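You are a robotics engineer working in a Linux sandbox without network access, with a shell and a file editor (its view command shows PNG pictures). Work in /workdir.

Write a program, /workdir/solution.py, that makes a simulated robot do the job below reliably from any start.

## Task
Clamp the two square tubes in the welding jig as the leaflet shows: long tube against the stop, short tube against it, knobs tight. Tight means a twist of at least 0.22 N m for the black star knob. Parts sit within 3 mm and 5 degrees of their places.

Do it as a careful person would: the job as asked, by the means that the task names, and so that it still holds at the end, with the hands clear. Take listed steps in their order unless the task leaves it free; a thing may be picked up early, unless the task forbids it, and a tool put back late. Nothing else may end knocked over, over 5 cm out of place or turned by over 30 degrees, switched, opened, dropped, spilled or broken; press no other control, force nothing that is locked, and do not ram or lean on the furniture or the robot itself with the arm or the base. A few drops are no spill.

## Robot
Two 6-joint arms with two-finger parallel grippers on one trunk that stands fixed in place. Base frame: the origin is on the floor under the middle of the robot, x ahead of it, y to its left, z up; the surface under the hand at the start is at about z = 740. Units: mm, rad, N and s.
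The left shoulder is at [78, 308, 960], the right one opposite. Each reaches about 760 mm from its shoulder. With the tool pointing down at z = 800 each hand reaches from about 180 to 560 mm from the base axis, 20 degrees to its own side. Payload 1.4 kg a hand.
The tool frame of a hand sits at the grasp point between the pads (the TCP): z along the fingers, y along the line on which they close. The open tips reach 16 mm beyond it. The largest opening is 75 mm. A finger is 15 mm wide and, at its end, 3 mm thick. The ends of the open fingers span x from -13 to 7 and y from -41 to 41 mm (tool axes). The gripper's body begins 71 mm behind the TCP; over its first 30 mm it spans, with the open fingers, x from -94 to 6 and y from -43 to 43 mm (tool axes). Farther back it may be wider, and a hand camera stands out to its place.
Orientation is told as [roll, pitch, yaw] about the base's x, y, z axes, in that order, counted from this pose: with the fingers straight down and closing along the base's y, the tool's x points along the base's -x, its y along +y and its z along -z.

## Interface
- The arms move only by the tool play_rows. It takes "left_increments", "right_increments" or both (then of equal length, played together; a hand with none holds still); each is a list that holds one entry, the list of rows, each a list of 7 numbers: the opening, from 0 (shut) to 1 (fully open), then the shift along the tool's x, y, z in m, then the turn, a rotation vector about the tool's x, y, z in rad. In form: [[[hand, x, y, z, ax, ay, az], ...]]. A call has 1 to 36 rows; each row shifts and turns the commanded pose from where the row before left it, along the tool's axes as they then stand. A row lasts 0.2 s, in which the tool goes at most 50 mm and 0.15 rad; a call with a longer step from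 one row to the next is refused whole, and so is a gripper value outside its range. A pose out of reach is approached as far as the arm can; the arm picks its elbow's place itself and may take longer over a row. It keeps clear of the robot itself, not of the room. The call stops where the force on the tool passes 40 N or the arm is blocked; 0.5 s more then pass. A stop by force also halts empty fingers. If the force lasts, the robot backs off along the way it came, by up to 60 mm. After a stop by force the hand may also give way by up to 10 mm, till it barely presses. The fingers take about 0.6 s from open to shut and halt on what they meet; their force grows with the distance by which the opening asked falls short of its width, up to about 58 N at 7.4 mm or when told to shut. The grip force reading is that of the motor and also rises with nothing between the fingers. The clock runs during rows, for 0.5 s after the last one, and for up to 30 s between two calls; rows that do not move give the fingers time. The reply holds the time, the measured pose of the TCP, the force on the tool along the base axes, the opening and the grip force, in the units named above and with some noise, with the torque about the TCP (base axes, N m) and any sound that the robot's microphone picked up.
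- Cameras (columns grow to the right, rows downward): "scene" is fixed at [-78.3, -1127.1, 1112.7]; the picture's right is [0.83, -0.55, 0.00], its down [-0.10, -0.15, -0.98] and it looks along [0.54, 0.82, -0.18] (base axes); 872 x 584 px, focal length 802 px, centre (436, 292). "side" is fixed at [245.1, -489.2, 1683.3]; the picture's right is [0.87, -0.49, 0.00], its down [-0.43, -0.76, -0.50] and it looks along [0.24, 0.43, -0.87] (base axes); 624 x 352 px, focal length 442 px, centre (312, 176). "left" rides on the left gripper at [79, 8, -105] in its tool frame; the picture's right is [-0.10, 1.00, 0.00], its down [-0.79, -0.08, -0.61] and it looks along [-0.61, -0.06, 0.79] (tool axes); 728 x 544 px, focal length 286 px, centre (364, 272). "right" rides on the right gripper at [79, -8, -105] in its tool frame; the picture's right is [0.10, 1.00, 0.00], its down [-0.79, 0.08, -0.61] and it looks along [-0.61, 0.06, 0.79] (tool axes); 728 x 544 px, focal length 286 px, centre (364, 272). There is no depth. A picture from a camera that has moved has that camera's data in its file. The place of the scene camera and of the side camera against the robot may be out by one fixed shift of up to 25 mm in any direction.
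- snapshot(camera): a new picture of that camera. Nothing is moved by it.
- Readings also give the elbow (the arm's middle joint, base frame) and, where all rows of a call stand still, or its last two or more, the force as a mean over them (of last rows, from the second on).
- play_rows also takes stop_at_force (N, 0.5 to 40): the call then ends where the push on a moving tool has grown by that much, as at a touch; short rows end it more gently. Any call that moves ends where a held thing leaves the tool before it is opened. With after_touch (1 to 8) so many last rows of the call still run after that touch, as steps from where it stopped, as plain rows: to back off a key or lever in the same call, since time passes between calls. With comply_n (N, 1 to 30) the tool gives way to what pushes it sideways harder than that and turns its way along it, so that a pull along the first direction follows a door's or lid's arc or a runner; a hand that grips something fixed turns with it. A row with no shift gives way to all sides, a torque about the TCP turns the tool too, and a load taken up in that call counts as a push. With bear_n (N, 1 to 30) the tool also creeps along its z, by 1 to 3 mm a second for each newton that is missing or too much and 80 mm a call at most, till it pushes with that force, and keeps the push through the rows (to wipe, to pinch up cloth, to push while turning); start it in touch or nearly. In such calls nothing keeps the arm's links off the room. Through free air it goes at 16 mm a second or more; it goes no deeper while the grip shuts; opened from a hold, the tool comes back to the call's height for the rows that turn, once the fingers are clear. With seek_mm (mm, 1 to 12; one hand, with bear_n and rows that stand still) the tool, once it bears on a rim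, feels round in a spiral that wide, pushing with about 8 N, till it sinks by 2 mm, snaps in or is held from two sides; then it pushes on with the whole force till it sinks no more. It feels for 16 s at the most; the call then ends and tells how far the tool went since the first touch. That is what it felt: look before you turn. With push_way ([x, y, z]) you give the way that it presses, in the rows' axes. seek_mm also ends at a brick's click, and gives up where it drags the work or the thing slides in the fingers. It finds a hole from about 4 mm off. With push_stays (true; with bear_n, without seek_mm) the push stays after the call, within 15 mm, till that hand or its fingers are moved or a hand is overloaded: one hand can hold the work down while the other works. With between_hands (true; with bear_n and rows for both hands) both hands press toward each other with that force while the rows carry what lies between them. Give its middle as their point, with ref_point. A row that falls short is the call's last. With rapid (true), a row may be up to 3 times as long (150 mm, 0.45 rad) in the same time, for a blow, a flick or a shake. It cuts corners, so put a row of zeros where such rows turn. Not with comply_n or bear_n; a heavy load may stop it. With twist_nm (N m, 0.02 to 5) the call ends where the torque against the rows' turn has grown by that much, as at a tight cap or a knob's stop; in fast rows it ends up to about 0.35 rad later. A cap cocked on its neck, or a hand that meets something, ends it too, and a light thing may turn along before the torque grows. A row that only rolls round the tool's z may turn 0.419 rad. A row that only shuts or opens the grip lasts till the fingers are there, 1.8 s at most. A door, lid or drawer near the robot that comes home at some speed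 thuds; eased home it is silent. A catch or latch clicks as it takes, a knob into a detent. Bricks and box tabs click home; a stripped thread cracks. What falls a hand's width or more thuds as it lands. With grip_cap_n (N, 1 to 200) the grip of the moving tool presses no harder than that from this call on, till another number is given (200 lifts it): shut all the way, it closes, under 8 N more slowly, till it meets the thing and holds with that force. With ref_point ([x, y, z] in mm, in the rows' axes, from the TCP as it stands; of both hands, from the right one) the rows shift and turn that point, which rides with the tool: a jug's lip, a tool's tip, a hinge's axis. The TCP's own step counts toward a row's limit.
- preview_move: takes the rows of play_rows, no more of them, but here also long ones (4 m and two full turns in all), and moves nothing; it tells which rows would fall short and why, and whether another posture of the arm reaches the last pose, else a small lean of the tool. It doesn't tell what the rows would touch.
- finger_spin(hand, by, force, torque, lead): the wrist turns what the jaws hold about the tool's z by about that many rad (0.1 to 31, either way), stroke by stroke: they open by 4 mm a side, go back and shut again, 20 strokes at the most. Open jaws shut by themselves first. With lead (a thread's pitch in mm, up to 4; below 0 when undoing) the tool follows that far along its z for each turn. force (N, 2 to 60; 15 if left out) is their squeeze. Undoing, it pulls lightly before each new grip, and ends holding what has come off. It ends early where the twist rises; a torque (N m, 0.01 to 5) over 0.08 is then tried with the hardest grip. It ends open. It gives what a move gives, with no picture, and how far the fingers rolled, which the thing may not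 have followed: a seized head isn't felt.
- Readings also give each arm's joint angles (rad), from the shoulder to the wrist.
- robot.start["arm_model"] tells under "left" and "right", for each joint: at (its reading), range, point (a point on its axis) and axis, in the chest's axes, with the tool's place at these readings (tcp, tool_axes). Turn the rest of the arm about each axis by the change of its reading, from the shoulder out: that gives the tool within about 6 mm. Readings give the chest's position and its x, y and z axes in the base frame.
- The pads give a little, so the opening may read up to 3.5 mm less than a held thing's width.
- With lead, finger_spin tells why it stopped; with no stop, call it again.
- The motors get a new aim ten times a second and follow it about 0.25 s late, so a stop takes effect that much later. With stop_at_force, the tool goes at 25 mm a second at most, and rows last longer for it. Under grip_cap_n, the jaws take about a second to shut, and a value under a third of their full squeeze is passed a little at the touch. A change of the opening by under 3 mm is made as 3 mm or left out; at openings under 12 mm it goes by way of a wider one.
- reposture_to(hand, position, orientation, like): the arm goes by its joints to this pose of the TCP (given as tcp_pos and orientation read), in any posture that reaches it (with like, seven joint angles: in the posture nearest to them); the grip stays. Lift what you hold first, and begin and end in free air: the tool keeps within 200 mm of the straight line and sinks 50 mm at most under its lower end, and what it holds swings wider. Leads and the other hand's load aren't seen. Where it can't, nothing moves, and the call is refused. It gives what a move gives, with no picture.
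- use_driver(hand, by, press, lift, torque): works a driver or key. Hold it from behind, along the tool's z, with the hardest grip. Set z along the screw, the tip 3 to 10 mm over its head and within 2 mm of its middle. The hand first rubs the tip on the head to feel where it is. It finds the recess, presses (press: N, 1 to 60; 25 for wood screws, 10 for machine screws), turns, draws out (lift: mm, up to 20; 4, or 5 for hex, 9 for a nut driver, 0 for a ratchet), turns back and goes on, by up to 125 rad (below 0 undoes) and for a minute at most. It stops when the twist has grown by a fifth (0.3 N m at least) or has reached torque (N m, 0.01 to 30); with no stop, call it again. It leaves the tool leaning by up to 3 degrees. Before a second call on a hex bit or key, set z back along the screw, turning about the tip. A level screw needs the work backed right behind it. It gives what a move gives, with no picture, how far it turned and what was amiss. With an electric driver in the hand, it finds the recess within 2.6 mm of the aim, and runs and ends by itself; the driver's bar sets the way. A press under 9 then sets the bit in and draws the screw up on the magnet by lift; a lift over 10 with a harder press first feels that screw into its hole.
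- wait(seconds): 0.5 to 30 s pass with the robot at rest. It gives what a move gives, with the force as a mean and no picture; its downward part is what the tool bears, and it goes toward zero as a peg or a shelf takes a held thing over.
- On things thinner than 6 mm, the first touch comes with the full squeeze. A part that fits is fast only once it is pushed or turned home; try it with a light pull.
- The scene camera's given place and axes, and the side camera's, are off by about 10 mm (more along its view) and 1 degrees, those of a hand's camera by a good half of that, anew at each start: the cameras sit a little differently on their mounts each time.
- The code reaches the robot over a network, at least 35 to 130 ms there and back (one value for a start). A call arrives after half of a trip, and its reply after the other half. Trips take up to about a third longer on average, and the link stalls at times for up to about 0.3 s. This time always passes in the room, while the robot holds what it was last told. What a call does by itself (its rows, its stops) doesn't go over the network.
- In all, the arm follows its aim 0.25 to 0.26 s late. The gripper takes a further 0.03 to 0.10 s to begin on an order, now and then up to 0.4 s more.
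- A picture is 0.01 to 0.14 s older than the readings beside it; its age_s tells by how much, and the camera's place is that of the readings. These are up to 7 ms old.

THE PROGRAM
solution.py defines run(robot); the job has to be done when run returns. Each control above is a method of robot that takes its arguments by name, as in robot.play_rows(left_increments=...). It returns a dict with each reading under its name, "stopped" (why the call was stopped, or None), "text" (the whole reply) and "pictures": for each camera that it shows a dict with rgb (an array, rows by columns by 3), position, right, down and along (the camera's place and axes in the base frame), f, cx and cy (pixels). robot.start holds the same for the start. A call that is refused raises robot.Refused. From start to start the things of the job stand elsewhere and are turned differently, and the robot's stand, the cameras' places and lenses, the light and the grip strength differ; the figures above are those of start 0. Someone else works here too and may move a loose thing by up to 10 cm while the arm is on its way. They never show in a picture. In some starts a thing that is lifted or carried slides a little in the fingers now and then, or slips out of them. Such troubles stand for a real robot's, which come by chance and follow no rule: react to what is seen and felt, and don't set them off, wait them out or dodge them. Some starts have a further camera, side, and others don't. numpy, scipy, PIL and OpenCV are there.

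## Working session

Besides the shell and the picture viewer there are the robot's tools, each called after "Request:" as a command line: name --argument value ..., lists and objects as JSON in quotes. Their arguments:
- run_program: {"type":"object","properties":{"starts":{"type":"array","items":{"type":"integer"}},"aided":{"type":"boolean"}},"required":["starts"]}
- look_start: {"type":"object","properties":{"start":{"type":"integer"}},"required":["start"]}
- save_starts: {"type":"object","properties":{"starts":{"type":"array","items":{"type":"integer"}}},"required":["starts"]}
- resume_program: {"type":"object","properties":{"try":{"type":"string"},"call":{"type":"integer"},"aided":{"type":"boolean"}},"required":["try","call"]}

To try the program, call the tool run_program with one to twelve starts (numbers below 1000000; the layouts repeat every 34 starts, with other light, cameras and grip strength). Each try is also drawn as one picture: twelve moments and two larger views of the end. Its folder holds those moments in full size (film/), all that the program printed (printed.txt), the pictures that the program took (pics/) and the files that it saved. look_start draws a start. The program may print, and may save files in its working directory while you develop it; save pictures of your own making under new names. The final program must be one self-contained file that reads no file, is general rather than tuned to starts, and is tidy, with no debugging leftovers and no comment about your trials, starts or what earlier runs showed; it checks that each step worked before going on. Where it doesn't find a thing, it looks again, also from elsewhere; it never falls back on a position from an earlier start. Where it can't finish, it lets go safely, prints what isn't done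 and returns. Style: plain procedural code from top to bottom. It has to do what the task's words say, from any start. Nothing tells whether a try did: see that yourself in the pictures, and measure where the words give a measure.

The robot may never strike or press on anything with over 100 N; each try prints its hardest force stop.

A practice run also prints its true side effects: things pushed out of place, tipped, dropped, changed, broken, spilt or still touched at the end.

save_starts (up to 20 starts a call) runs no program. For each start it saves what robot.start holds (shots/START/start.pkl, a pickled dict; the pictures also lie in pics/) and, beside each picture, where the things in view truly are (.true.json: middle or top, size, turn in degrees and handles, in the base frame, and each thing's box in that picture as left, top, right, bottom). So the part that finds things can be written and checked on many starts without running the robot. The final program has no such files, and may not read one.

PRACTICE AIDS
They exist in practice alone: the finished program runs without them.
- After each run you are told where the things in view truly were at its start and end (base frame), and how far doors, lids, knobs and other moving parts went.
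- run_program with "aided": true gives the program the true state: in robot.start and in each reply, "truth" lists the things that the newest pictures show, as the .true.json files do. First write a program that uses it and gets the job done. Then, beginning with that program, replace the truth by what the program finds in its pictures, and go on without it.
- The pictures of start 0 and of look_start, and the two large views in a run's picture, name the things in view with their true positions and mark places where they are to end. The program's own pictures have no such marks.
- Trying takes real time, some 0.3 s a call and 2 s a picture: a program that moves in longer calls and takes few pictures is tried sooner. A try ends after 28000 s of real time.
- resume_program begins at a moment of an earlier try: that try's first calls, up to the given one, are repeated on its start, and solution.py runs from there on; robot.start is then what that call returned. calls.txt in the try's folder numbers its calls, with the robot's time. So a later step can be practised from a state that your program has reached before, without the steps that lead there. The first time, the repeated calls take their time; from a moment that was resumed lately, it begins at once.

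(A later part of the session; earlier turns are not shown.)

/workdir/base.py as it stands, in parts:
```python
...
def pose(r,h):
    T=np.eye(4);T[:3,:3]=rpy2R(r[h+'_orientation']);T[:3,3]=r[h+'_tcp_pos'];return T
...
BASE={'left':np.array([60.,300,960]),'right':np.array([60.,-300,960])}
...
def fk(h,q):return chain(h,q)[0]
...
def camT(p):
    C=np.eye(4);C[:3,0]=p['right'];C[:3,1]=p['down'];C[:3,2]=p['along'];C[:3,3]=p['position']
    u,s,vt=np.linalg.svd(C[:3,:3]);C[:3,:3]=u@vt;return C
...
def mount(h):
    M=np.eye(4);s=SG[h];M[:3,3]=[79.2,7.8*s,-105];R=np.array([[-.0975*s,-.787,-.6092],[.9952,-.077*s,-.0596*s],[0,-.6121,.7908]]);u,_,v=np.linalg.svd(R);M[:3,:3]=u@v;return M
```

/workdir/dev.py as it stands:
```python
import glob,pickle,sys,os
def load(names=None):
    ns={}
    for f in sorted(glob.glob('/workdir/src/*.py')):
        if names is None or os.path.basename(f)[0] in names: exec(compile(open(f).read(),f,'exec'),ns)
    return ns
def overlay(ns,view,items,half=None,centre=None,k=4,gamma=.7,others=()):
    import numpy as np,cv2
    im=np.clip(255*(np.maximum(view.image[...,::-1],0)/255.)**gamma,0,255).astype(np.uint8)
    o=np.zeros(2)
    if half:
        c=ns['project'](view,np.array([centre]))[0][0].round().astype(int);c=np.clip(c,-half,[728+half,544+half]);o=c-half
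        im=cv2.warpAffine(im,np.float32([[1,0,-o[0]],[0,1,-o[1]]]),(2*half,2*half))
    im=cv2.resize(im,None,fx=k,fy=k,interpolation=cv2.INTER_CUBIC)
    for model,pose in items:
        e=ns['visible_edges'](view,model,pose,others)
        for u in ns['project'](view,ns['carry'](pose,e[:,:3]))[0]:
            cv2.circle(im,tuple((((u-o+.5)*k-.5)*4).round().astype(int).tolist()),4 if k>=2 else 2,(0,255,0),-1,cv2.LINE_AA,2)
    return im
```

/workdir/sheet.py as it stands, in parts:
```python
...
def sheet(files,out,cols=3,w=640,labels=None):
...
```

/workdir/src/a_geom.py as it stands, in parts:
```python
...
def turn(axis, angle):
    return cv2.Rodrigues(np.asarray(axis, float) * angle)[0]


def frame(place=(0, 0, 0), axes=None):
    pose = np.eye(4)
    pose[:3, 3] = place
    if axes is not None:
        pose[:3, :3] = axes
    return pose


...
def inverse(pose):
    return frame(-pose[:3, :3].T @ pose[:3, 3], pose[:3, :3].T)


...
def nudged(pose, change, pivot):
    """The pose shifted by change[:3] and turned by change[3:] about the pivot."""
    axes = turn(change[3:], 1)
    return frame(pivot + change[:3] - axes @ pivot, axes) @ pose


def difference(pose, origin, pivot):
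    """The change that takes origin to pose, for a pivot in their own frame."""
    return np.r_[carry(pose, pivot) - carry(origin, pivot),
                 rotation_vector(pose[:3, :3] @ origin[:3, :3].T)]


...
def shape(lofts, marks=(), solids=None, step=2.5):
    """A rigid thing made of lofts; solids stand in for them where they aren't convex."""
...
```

View /workdir/start0/pics/000_side.png

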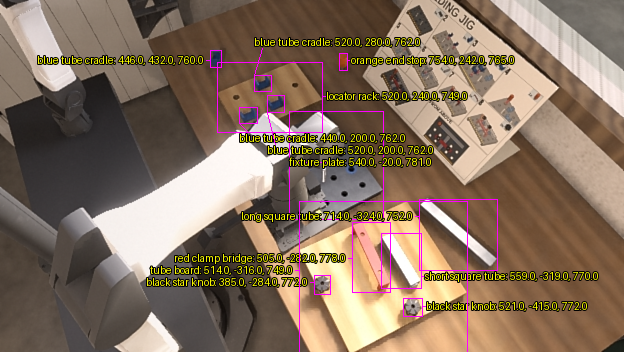

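```bash
cd /workdir; cat > t1.py <<'E'
from base import *
np.set_printoptions(suppress=True,precision=4,linewidth=200)
pl,log=pickle.load(open('runs/005_start3/log.pkl','rb'))
e=log[3]
print({k:v for k,v in e['r'].items() if k!='pictures'})
print({k:(v if k!='rgb' else v.shape) for k,v in e['pic'].items()})
for s in (0,5,11,19,30):
    r=pickle.load(open(f'shots/{s}/start.pkl','rb'))
    for h in BASE:
        p=r['pictures'][h];M=np.linalg.inv(pose(r,h))@camT(p);D=np.linalg.inv(mount(h))@M
        print(s,h,D[:3,3],Rot.from_matrix(D[:3,:3]).as_rotvec(),p['f'],p['cx'],r[h+'_tcp_pos'],r[h+'_orientation'])
print([k for k in r])
E
python3 t1.py; cat sheet.py; cat a4.py | head -50
```

```text
{'stopped': None, 'text': "time_s: 12.8\nleft_tcp_pos: [376.8, 111.7, 891.2]\nleft_orientation: [-0.335, -0.576, -0.569]\nleft_wrist_force: [-3.5, 0.0, -0.1]\nleft_ft_torque: [0.01, -0.01, 0.05]\nleft_gripper_width: 74.9\nleft_finger_force: 0.1\nleft_joint angles: [0.363, 0.164, 0.0, 2.091, 0.382, 1.131, -0.19]\nleft_elbow: [119.1, 277.0, 1219.9]\nright_tcp_pos: [278.9, -452.5, 950.8]\nright_orientation: [-0.002, 0.002, -0.002]\nright_wrist_force: [-0.4, 0.2, -1.3]\nright_ft_torque: [0.0, 0.02, 0.0]\nright_gripper_width: 74.9\nright_finger_force: 0.1\nright_joint angles: [-0.524, 0.127, 0.0, 1.805, 1.21, 1.573, -0.522]\nright_elbow: [105.9, -327.1, 1222.0]\nleft joints allow a turn about the tool's z of: [1.92, -2.269]\nchest position: [-0.1, -0.0, 960.1]\nchest axes: [[1.0, 0.0, 0.0], [0.0, 1.0, 0.0], [0.0, 0.0, 1.0]]", 'time_s': 12.8, 'left_tcp_pos': [376.8, 111.7, 891.2], 'left_orientation': [-0.335, -0.576, -0.569], 'left_wrist_force': [-3.5, 0.0, -0.1], 'left_ft_torque': [0.01, -0.01, 0.05], 'left_gripper_width': 74.9, 'left_finger_force': 0.1, 'left_joint angles': [0.363, 0.164,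 0.0, 2.091, 0.382, 1.131, -0.19], 'left_elbow': [119.1, 277.0, 1219.9], 'right_tcp_pos': [278.9, -452.5, 950.8], 'right_orientation': [-0.002, 0.002, -0.002], 'right_wrist_force': [-0.4, 0.2, -1.3], 'right_ft_torque': [0.0, 0.02, 0.0], 'right_gripper_width': 74.9, 'right_finger_force': 0.1, 'right_joint angles': [-0.524, 0.127, 0.0, 1.805, 1.21, 1.573, -0.522], 'right_elbow': [105.9, -327.1, 1222.0], "left joints allow a turn about the tool's z of": [1.92, -2.269], 'chest position': [-0.1, -0.0, 960.1], 'chest axes': [[1.0, 0.0, 0.0], [0.0, 1.0, 0.0], [0.0, 0.0, 1.0]]}
{'position': array([298.5, 210.8, 929. ]), 'right': array([ 0.7259,  0.6519, -0.2196]), 'down': array([ 0.3476, -0.0722,  0.9349]), 'along': array([ 0.5935, -0.7549, -0.279 ]), 'f': 285.9, 'cx': 364.0, 'cy': 272.0, 'age_s': 0.125, 'rgb': (544, 728, 3)}
0 left [-0.4719  0.454   0.1004] [-0.0004  0.0009 -0.0004] 285.9 364.0 [286.3, 426.0, 968.5] [0.017, 0.005, 0.0]
0 right [ 0.0636 -0.3525 -0.0115] [ 0.0003  0.0007 -0.0011] 285.9 364.0 [321.2, -224.6, 997.5] [-0.002, 0.019, -0.002]
5 left [-0.1647  0.7419  0.3636] [ 0.0004 -0.     -0.0014] 285.9 364.0 [231.8, 497.8, 995.7] [0.011, 0.002, 0.0]
5 right [ 0.1934 -0.514   2.6666] [-0.0003  0.0002  0.0003] 285.9 364.0 [285.5, -426.8, 967.5] [-0.021, 0.005, -0.003]
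11 left [-0.4838  0.2742  0.3636] [-0.0005 -0.0007 -0.0003] 285.9 364.0 [285.8, 172.0, 1031.8] [-0.005, 0.002, 0.0]
11 right [ 0.3797 -0.2505  0.0144] [ 0.0001 -0.0012 -0.0008] 285.9 364.0 [286.5, -430.9, 968.6] [-0.017, 0.007, -0.002]
19 left [ 0.18   -0.3327 -0.3459] [0.0009 0.     0.0012] 285.9 364.0 [234.2, 490.6, 967.2] [0.005, 0.01, 0.0]
19 right [-0.0608  0.3013  0.6235] [0.002  0.0024 0.0007] 285.9 364.0 [283.9, -430.1, 968.1] [-0.009, -0.002, -0.002]
30 left [-0.0305  0.7171  0.379 ] [ 0.0006 -0.0005 -0.0007] 285.9 364.0 [307.5, 129.5, 990.4] [-0.01, -0.002, -0.002]
30 right [-0.151  -0.5831 -0.1707] [-0.0003 -0.0011 -0.0002] 285.9 364.0 [266.0, -452.6, 964.7] [-0.002, 0.014, 0.009]
['stopped', 'text', 'time_s', 'left_tcp_pos', 'left_orientation', 'left_wrist_force', 'left_ft_torque', 'left_gripper_width', 'left_finger_force', 'left_joint angles', 'left_elbow', 'right_tcp_pos', 'right_orientation', 'right_wrist_force', 'right_ft_torque', 'right_gripper_width', 'right_finger_force', 'right_joint angles', 'right_elbow', 'chest position', 'chest axes', 'pictures', 'arm_model']
import sys,cv2,numpy as np
def sheet(files,out,cols=3,w=640,labels=None):
    ims=[]
    for i,f in enumerate(files):
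        im=cv2.imread(f) if isinstance(f,str) else f
        if im is None: continue
        im=cv2.resize(im,(w,int(im.shape[0]*w/im.shape[1])),interpolation=cv2.INTER_AREA if im.shape[1]>w else cv2.INTER_CUBIC)
        cv2.putText(im,labels[i] if labels else (f[-30:] if isinstance(f,str) else str(i)),(4,14),0,0.5,(0,255,0),1)
        ims.append(im)
    h=max(i.shape[0] for i in ims)
    rows=(len(ims)+cols-1)//cols
    S=np.zeros((rows*h,cols*w,3),np.uint8)
    for i,im in enumerate(ims):
        S[i//cols*h:i//cols*h+im.shape[0],i%cols*w:(i%cols+1)*w]=im
    cv2.imwrite(out,S)
if __name__=='__main__':
    sheet(sys.argv[4:],sys.argv[1],int(sys.argv[2]),int(sys.argv[3]))
from base import *
import sys
from scipy.optimize import least_squares
np.set_printoptions(suppress=True,precision=2,linewidth=200)
def pnp(p,pl):
    H=np.array([[x,y,0] for x in(-50,0,50) for y in(-100,-50,0,50,100)])+pl
    C=camT(p);im=p['rgb']
    g=im.astype(np.float32).max(2)
    bg=cv2.morphologyEx(g,cv2.MORPH_CLOSE,np.ones((31,31),np.uint8))
    m=(g<0.55*bg).astype(np.uint8)
    n,lab,st,cen=cv2.connectedComponentsWithStats(m)
    cen=cen[(st[:,4]>30)&(st[:,4]<900)]
    uv=proj(C,H)
    def upd(x):
        D=C.copy();D[:3,:3]=Rot.from_rotvec(x[:3]).as_matrix()@C[:3,:3];D[:3,3]+=x[3:6];return D
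    best=None
    for a in uv:
      for b in cen:
        if np.linalg.norm(a-b)<35:
            d=np.linalg.norm((uv+b-a)[:,None]-cen[None],axis=2);sc=np.minimum(d.min(1),12).sum()
            if best is None or sc<best[0]:best=(sc,d)
    d=best[1];ok=d.min(1)<12;q=cen[d.argmin(1)]
    for it in range(3):
        if ok.sum()<7:return None
        s=least_squares(lambda x:(proj(upd(x),H[ok])-q[ok]).ravel(),np.zeros(6),loss='soft_l1',f_scale=0.2)
        D=upd(s.x);d=np.linalg.norm(proj(D,H)[:,None]-cen[None],axis=2);ok=d.min(1)<[3,.8,.8][it];q=cen[d.argmin(1)]
    if ok.sum()<8:return None
    return D
if __name__=='__main__':
  out={}
  for s in(8,3,18):
    pl,L=pickle.load(open(f'runs/005_start{s}/log.pkl','rb'))
    o=[]
    for e in L:
        D=pnp(e['pic'],pl)
        o.append(dict(h=e['h'],cq=e['cq'],prev=e['prev'],q=joints(e['r'],e['h']),T=pose(e['r'],e['h']),C=camT(e['pic']),D=D,F=e['r'][e['h']+'_wrist_force']))
    out[s]=o;print(s,sum(e['D'] is not None for e in o))
  pickle.dump(out,open('cal.pkl','wb'))
  for h in BASE:
    o=[e for s in out for e in out[s] if e['h']==h]
    M=np.array([np.linalg.inv(e['T'])@e['C'] for e in o]);print(M.mean(0).round(4).tolist(),M.std(0)[:3,3])
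    E=np.array([(e['q']-e['cq'])*np.sign(e['cq']-e['prev']) for e in o]);E0=np.array([(e['q']-e['cq']) for e in o])
    print('lag mrad',E.mean(0)*1e3,E.std(0)*1e3,E0.mean(0)*1e3,E0.std(0)*1e3)
    for s in out:
        oo=[e for e in out[s] if e['h']==h and e['D'] is not None]
        X=[]
        for e in oo:
            Tt=e['D']@np.linalg.inv(M.mean(0));Tr=e['C']@np.linalg.inv(M.mean(0))
            X.append([*(Tt-Tr)[:3,3],*np.degrees(Rot.from_matrix(Tt[:3,:3]@Tr[:3,:3].T).as_rotvec())])
        X=np.array(X);print(s,h,X.mean(0),X.std(0))
```

```bash
cd /workdir; cat > t2.py <<'E'
from base import *
from sheet import sheet
V=pickle.load(open('geo.pkl','rb'))
ims=[np.clip(255*(e['rgb'][:300,130:600,::-1]/255.)**.6,0,255).astype(np.uint8) for e in V if 'hand' in e['tag']]
m=np.load('mean_left.npy');ims.append(np.clip(255*(m[100:,10:710,::-1]/255.)**.6,0,255).astype(np.uint8))
ims+= [np.clip(255*(e['rgb'][100:,10:710,::-1]/255.)**.6,0,255).astype(np.uint8) for e in V if e['tag']=='open0.25'][:1]
sheet(ims,'v/a.png',2,700)
r=pickle.load(open('shots/0/start.pkl','rb'));print([j['range'] for j in r['arm_model']['left']['joints']] if 'joints' in r['arm_model']['left'] else r['arm_model']['left'])
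E
python3 t2.py
```

```text
{'at': [-0.42638, 0.09721, 0.0, 1.76959, 1.272, 1.58877, -0.42569], 'range': [[-2.58309, 3.01942], [-1.53589, 2.05949], [0.0, 0.0], [0.03491, 3.05433], [-1.53589, 1.53589], [0.03491, 3.10669], [-2.05949, 2.05949]], 'point': [[60.0, 300.0, -40.9], [78.2, 308.2, 0.0], [78.2, 308.2, 0.0], [101.6, 318.8, 262.8], [330.9, 423.0, 248.7], [367.0, 439.5, 174.8], [330.9, 423.7, 139.4]], 'axis': [[0.0, 0.0, -1.0], [-0.4136, 0.9105, 0.0], [0.0, 0.0, 0.0], [-0.4136, 0.9105, 0.0], [-0.4136, 0.9105, 0.0], [0.9105, 0.4136, 0.0027], [0.0049, -0.0175, 0.9998]], 'slides': [False, False, False, False, False, False, False], 'tcp': [286.2, 426.0, 8.6], 'tool_axes': [[-1.0, -0.0008, 0.0049], [-0.0008, 0.9998, 0.0175], [-0.0049, 0.0175, -0.9998]]}
```

View /workdir/v/a.png

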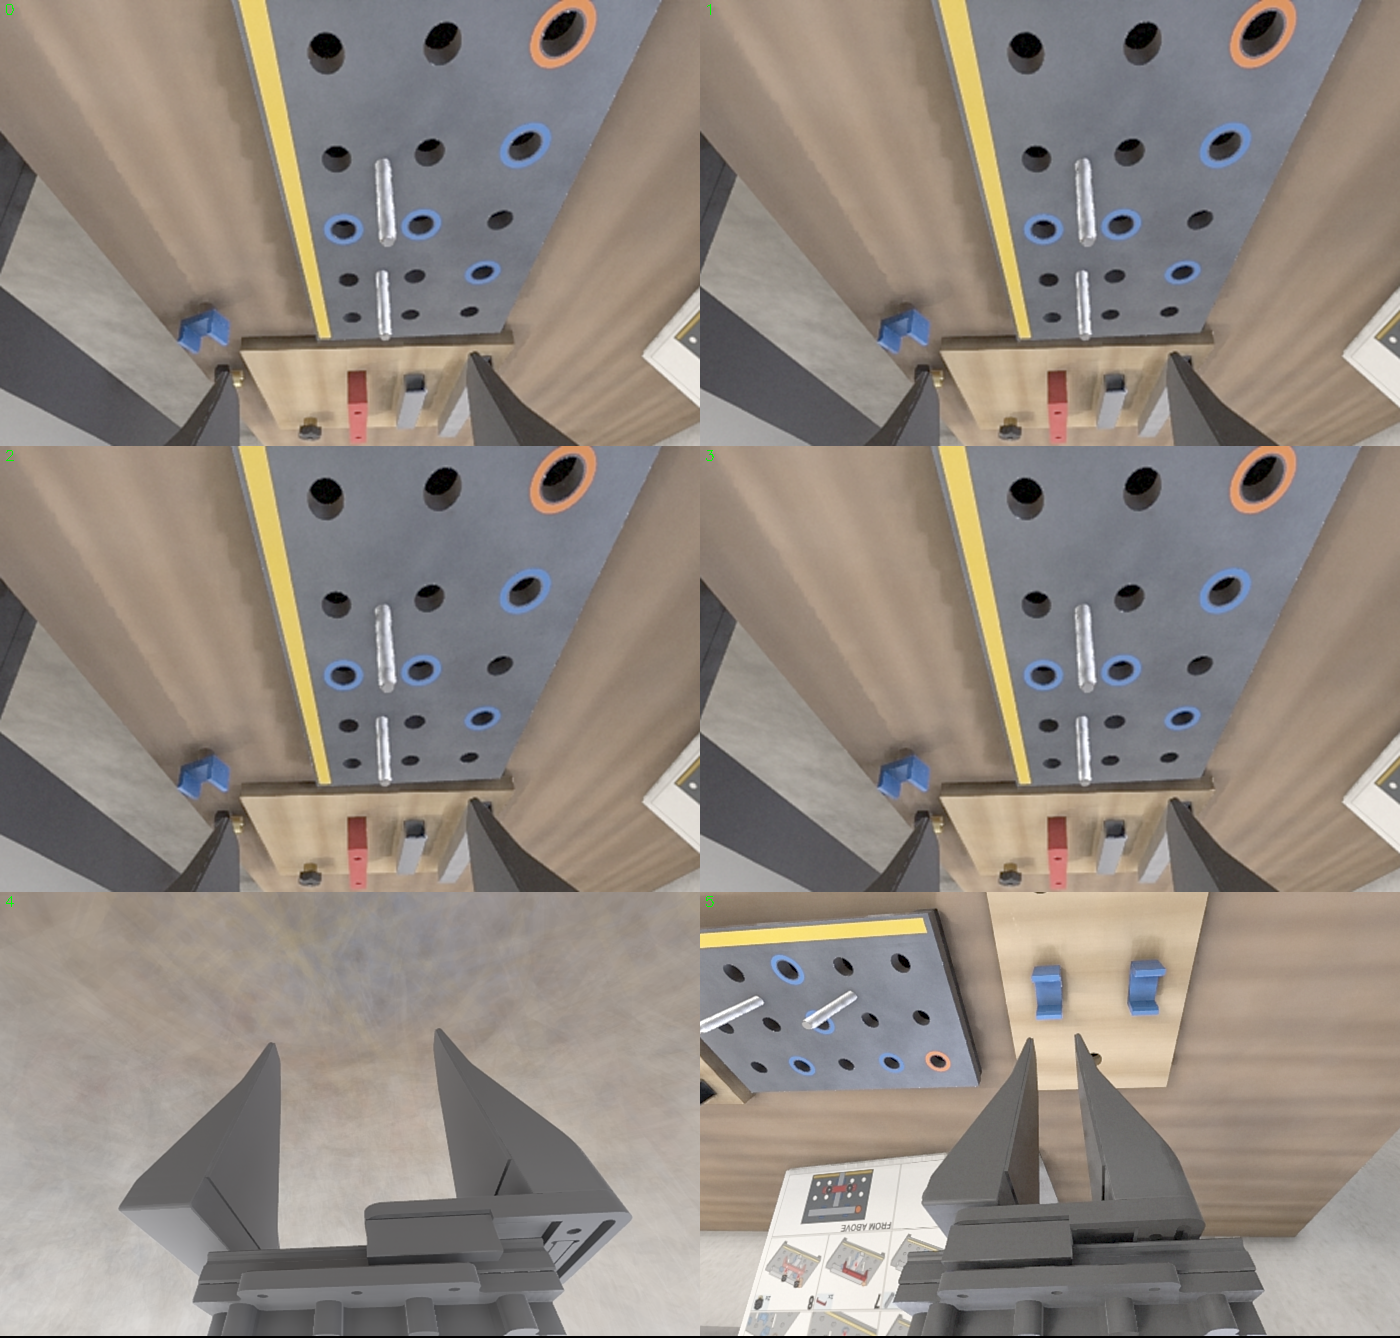

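```bash
cd /workdir; cat > src/b_arm.py <<'E'
# ---------------------------------------------------------------- the arms' kinematics

SIDE = {"left": 1, "right": -1}
TOOL_DOWN = np.diag([-1.0, 1.0, -1.0])
WRIST_TO_TCP = np.array([44, 0, 166.3])
UPPER_ARM, FOREARM, CRANK, WRIST_LINK = 264.0, np.hypot(245, 60), np.arctan2(60, 245), 74.0
JOINT_LOW = np.array([-2.2, -0.9, CRANK + 0.2, -1.49, -1.49, -2.01])
JOINT_HIGH = np.array([2.2, 2.0, 2.75, 1.49, 1.49, 2.01])
FRICTION_LAG = np.array([3, 7, 9, 7, 4, 5]) * 1e-3

# How an arm differs from its readings: base (6), joint zeros (5), sag (4), play (6), camera (6).
USUAL_FLAWS = np.r_[np.zeros(11), np.array([0.04, 0.05, 0.4, 0.88, -0.09, 0, 0, 0, -0.05, -0.045]) * DEG,
                    np.zeros(6)]
FLAW_SPREADS = np.r_[60, 60, 20, np.array([1.2, 1.2, 10, 2, 2, 2.5, 2.5, 3, 0.03, 0.04, 0.2, 0.3]) * DEG,
                     np.full(6, 0.03 * DEG), 5, 5, 5, np.full(3, 0.6 * DEG)]


def spins(axis, angles):
    """A stack of turns about the x, y or z axis."""
    first, second = (axis + 1) % 3, (axis + 2) % 3
    axes = np.zeros(np.shape(angles) + (3, 3))
    axes[..., axis, axis] = 1
    axes[..., first, first] = axes[..., second, second] = np.cos(angles)
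    axes[..., second, first] = np.sin(angles)
    axes[..., first, second] = -np.sin(angles)
    return axes


def frames(places, axes):
    poses = np.zeros(np.broadcast_shapes(np.shape(places)[:-1], np.shape(axes)[:-2]) + (4, 4))
    poses[..., :3, :3], poses[..., :3, 3], poses[..., 3, 3] = axes, places, 1
    return poses


def shoulder(hand):
    return np.array([60.0, 300.0 * SIDE[hand], 960.0])


def linkage(hand, joints):
    """The tool's pose in the base frame, and a point on and the direction of each joint's axis."""
    axes = spins(2, joints[..., 0])
    place = shoulder(hand) + 0 * axes[..., 0]
    pivots, directions = [place], [axes[..., 2]]
    links = [(20, 0, 0), (0, 0, UPPER_ARM), (245, 0, 60), (0, 0, -WRIST_LINK), (0, 0, 0)]
    for joint, (link, axis, zero) in enumerate(zip(links, (1, 1, 1, 0, 2), (0, PI / 2, PI / 2, 0, 0)), 1):
        place = place + axes @ np.array(link, float)
        pivots.append(place)
        directions.append(axes[..., axis])
        axes = axes @ spins(axis, joints[..., joint] - zero)
    axes = axes @ TOOL_DOWN
    return frames(place + axes @ WRIST_TO_TCP, axes), np.stack(pivots, -2), np.stack(directions, -2)


def forward(hand, joints):
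    return linkage(hand, joints)[0]


def backward(hand, poses):
    """Joint angles for tool poses in the base frame; those out of reach get a straight elbow."""
    wrist = poses[..., :3, 3] - poses[..., :3, :3] @ WRIST_TO_TCP - shoulder(hand)
    swing = np.arctan2(wrist[..., 1], wrist[..., 0])
    rest = spins(2, -swing) @ poses[..., :3, :3] @ TOOL_DOWN
    pitch = np.arctan2(rest[..., 0, 2], rest[..., 2, 2])
    out = np.hypot(wrist[..., 0], wrist[..., 1]) + WRIST_LINK * np.sin(pitch) - 20
    up = wrist[..., 2] + WRIST_LINK * np.cos(pitch)
    bend = np.arccos(np.clip((out ** 2 + up ** 2 - UPPER_ARM ** 2 - FOREARM ** 2) / (2 * UPPER_ARM * FOREARM), -1, 1))
    lift = np.arctan2(out, up) - np.arctan2(FOREARM * np.sin(bend), UPPER_ARM + FOREARM * np.cos(bend))
    return np.stack([swing, lift, bend + CRANK, pitch + PI - lift - bend - CRANK,
                     np.arcsin(np.clip(-rest[..., 1, 2], -1, 1)), np.arctan2(rest[..., 1, 0], rest[..., 1, 1])], -1)


def gravity_torques(hand, joints):
    """What the arm's own weight puts on each joint, in N m."""
    tool, pivots, directions = linkage(hand, joints)
    wrist, along = pivots[..., 4, :], tool[..., :3, 2]
    masses = [(1.4, pivots[..., 1:3, :].mean(-2)), (1.0, pivots[..., 2:4, :].mean(-2)), (0.45, wrist),
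              (0.35, wrist + 25 * along), (0.7, wrist + 80 * along)]
    torques = np.zeros(joints.shape)
    for carriers, (mass, middle) in enumerate(masses, 2):
        moments = np.cross(middle[..., None, :] - pivots, -9.81e-3 * mass * Z)
        torques[..., :carriers] += np.sum(moments * directions, -1)[..., :carriers]
    return torques


def joint_errors(hand, flaws, joints, sense):
    sag = gravity_torques(hand, joints) * np.r_[0, flaws[11:15], 0]
    return np.r_[0, flaws[6:11]] + sag + flaws[15:21] * sense


def base_pose(arm, flaws):
    """The robot's base frame, as this arm sees it in the jig's frame."""
    return arm.base @ nudged(np.eye(4), flaws[:6], shoulder(arm.hand))


def true_tool(arm, joints, sense=0, flaws=None):
    """Where the tool really is at these readings."""
    flaws = arm.flaws if flaws is None else flaws
    return base_pose(arm, flaws) @ forward(arm.hand, joints + joint_errors(arm.hand, flaws, joints, sense))


def solve(arm, poses):
    """The readings at which the tool really has these poses, and which of them can be reached."""
    bent = backward(arm.hand, inverse(base_pose(arm, arm.flaws)) @ poses)
    joints = bent - joint_errors(arm.hand, arm.flaws, bent, 0)
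    joints = bent - joint_errors(arm.hand, arm.flaws, joints, 0)
    return joints, within_limits(joints) & (bent[..., 2] > CRANK + 0.1)


def within_limits(joints):
    return np.all((joints > JOINT_LOW) & (joints < JOINT_HIGH), axis=-1)


def orthonormal(columns):
    left, _, right = np.linalg.svd(np.transpose(columns))
    return left @ right


def camera_mount(hand, flaws=np.zeros(27)):
    side = SIDE[hand]
    axes = orthonormal([[-0.0975 * side, 0.9952, 0], [-0.787, -0.077 * side, -0.6121],
                        [-0.6092, -0.0596 * side, 0.7908]])
    return frame([79.2, 7.8 * side, -105] + flaws[21:24], turn(flaws[24:27], 1) @ axes)


def joints_read(hand, reply):
    angles, side = reply[hand + "_joint angles"], SIDE[hand]
    return np.array([-side * angles[0], angles[1], angles[3], angles[4], side * (angles[5] - PI / 2), side * angles[6]])


def refined(hand, joints, pose):
    """The coarse joint readings, brought into line with a finer reading of the tool's pose."""
    tool, pivots, directions = linkage(hand, joints)
    rates = np.r_[np.cross(directions, tool[:3, 3] - pivots).T, 200 * directions.T]
    change = difference(pose, tool, np.zeros(3)) * [1, 1, 1, 200, 200, 200]
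    return joints + np.linalg.solve(rates.T @ rates + 30 ** 2 * np.eye(6), rates.T @ change)


E
python3 - <<'E'
import sys;sys.path.insert(0,'/workdir')
from dev import *
import base
ns=load('ab');globals().update(ns)
np.set_printoptions(suppress=True,precision=2,linewidth=200)
pl,log=pickle.load(open('/workdir/runs/005_start3/log.pkl','rb'))
for e in log[:3]+log[-2:]:
    h=e['h'];q=joints_read(h,e['r'])
    print(abs(forward(h,q)-base.fk(h,q)).max(),abs(backward(h,forward(h,q))-q).max(),gravity_torques(h,q))
D=[]
for e in log:
    h=e['h'];q=joints_read(h,e['r']);T=base.camT(e['pic'])@inverse(camera_mount(h))
    D.append(np.r_[(refined(h,q,T)-q)*1e3,(refined(h,q,base.pose(e['r'],h))-q)*1e3,difference(forward(h,q),T,np.zeros(3))*[1,1,1,1e3,1e3,1e3],difference(base.pose(e['r'],h),T,np.zeros(3))*[1,1,1,1e3,1e3,1e3]])
D=np.array(D);print(D.mean(0).reshape(4,6));print(D.std(0).reshape(4,6))
E
```

```text
0.0 4.440892098500626e-16 [ 0.    5.3   5.42  0.73 -0.01 -0.  ]
0.0 2.220446049250313e-16 [ 0.   10.31  5.54  0.73  0.07 -0.  ]
0.0 8.881784197001252e-16 [ 0.    6.15  4.87  0.28 -0.22  0.  ]
0.0 4.440892098500626e-16 [ 0.   11.53  5.07  0.12  0.37  0.  ]
0.0 2.498001805406602e-16 [ 0.    6.76  5.52  0.57 -0.27 -0.  ]
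[[-0.88  0.04  0.01 -0.49  0.47  0.88]
 [-0.11  0.01  0.16 -0.16 -0.11  0.03]
 [-0.02 -0.08 -0.   -0.31  0.62 -0.11]
 [-0.02 -0.12 -0.05 -0.42  0.54 -0.24]]
[[1.43 2.26 2.78 1.48 1.17 1.22]
 [0.69 0.96 1.04 0.95 0.86 0.94]
 [0.75 0.51 0.47 1.43 1.38 1.56]
 [0.69 0.47 0.32 1.14 1.22 1.55]]
```

```bash
cd /workdir; cat > t3.py <<'E'
from dev import *
from sheet import sheet
ns=load('abc');globals().update(ns)
np.set_printoptions(suppress=True,precision=2,linewidth=200)
import base
V=pickle.load(open('geo.pkl','rb'))
ims=[]
hs=[e for e in V if 'hand' in e['tag']]
for e in hs:
    im=np.clip(255*(e['rgb'][...,::-1]/255.)**.5,0,255).astype(np.uint8)
    ims.append(im[250:,:])
sheet(ims,'v/a.png',2,728)
E
python3 t3.py; cat a10.py | head -40; cat a11.py | head -40
```

```text
from base import *
from a5 import feats,grav
np.set_printoptions(suppress=True,precision=2,linewidth=220)
out=pickle.load(open('cal.pkl','rb'))
for mode in('tcp','cam'):
 for keys in(['off','cam','z','flex','basexy','tilt'],['off','cam','z','flex','basexy','tilt','back']):
  print(mode,keys)
  for s in out:
   for h in BASE:
    D=[]
    for e in out[s]:
      if e['h']==h and e['D'] is not None:
        e=dict(e)
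        if mode=='cam':e['T']=e['C']@np.linalg.inv(mount(h))
        D.append(feats(e))
    y=np.concatenate([d[0] for d in D]);A=np.vstack([np.hstack([d[1][k] for k in keys]) for d in D])
    w=np.ones(len(y))
    for it in range(5):
        x=np.linalg.solve((A.T*w)@A+.01*np.eye(A.shape[1]),(A.T*w)@y);r=y-A@x;w=1/(1+(r/1.5)**2)
    r=r.reshape(-1,6)
    print(s,h[0],1.48*np.median(abs(r),0),x[13:17],x[21:])
for s in out:
   for h in BASE:
    o=[e for e in out[s] if e['h']==h]
    d=np.array([ik(h,e['C']@np.linalg.inv(mount(h)))-ik(h,e['T']) for e in o if ik(h,e['T']) is not None and ik(h,e['C']@np.linalg.inv(mount(h))) is not None])*1e3
    print(d.mean(0),d.std(0))
print(np.c_[d,np.array([np.sign(e['cq']-e['prev']) for e in o if ik(h,e['T']) is not None and ik(h,e['C']@np.linalg.inv(mount(h))) is not None])][:14])
from base import *
from sheet import sheet
pl,L=pickle.load(open('runs/005_start3/log.pkl','rb'))
ims=[]
for h in BASE:
    A=np.array([e['pic']['rgb'] for e in L if e['h']==h]).astype(np.float32)
    m=A.mean(0);np.save(f'mean_{h}.npy',m)
    im=np.clip(255*(m[...,::-1]/160)**.8,0,255).astype(np.uint8)[220:480,60:660]
    im=cv2.resize(im,None,fx=3,fy=3,interpolation=cv2.INTER_CUBIC)
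    ims.append(im)
cv2.imwrite('v/a.png',np.vstack(ims))
print([(e['tag'],e['w']) for e in pickle.load(open('geo.pkl','rb')) if 'open' in e['tag']])
```

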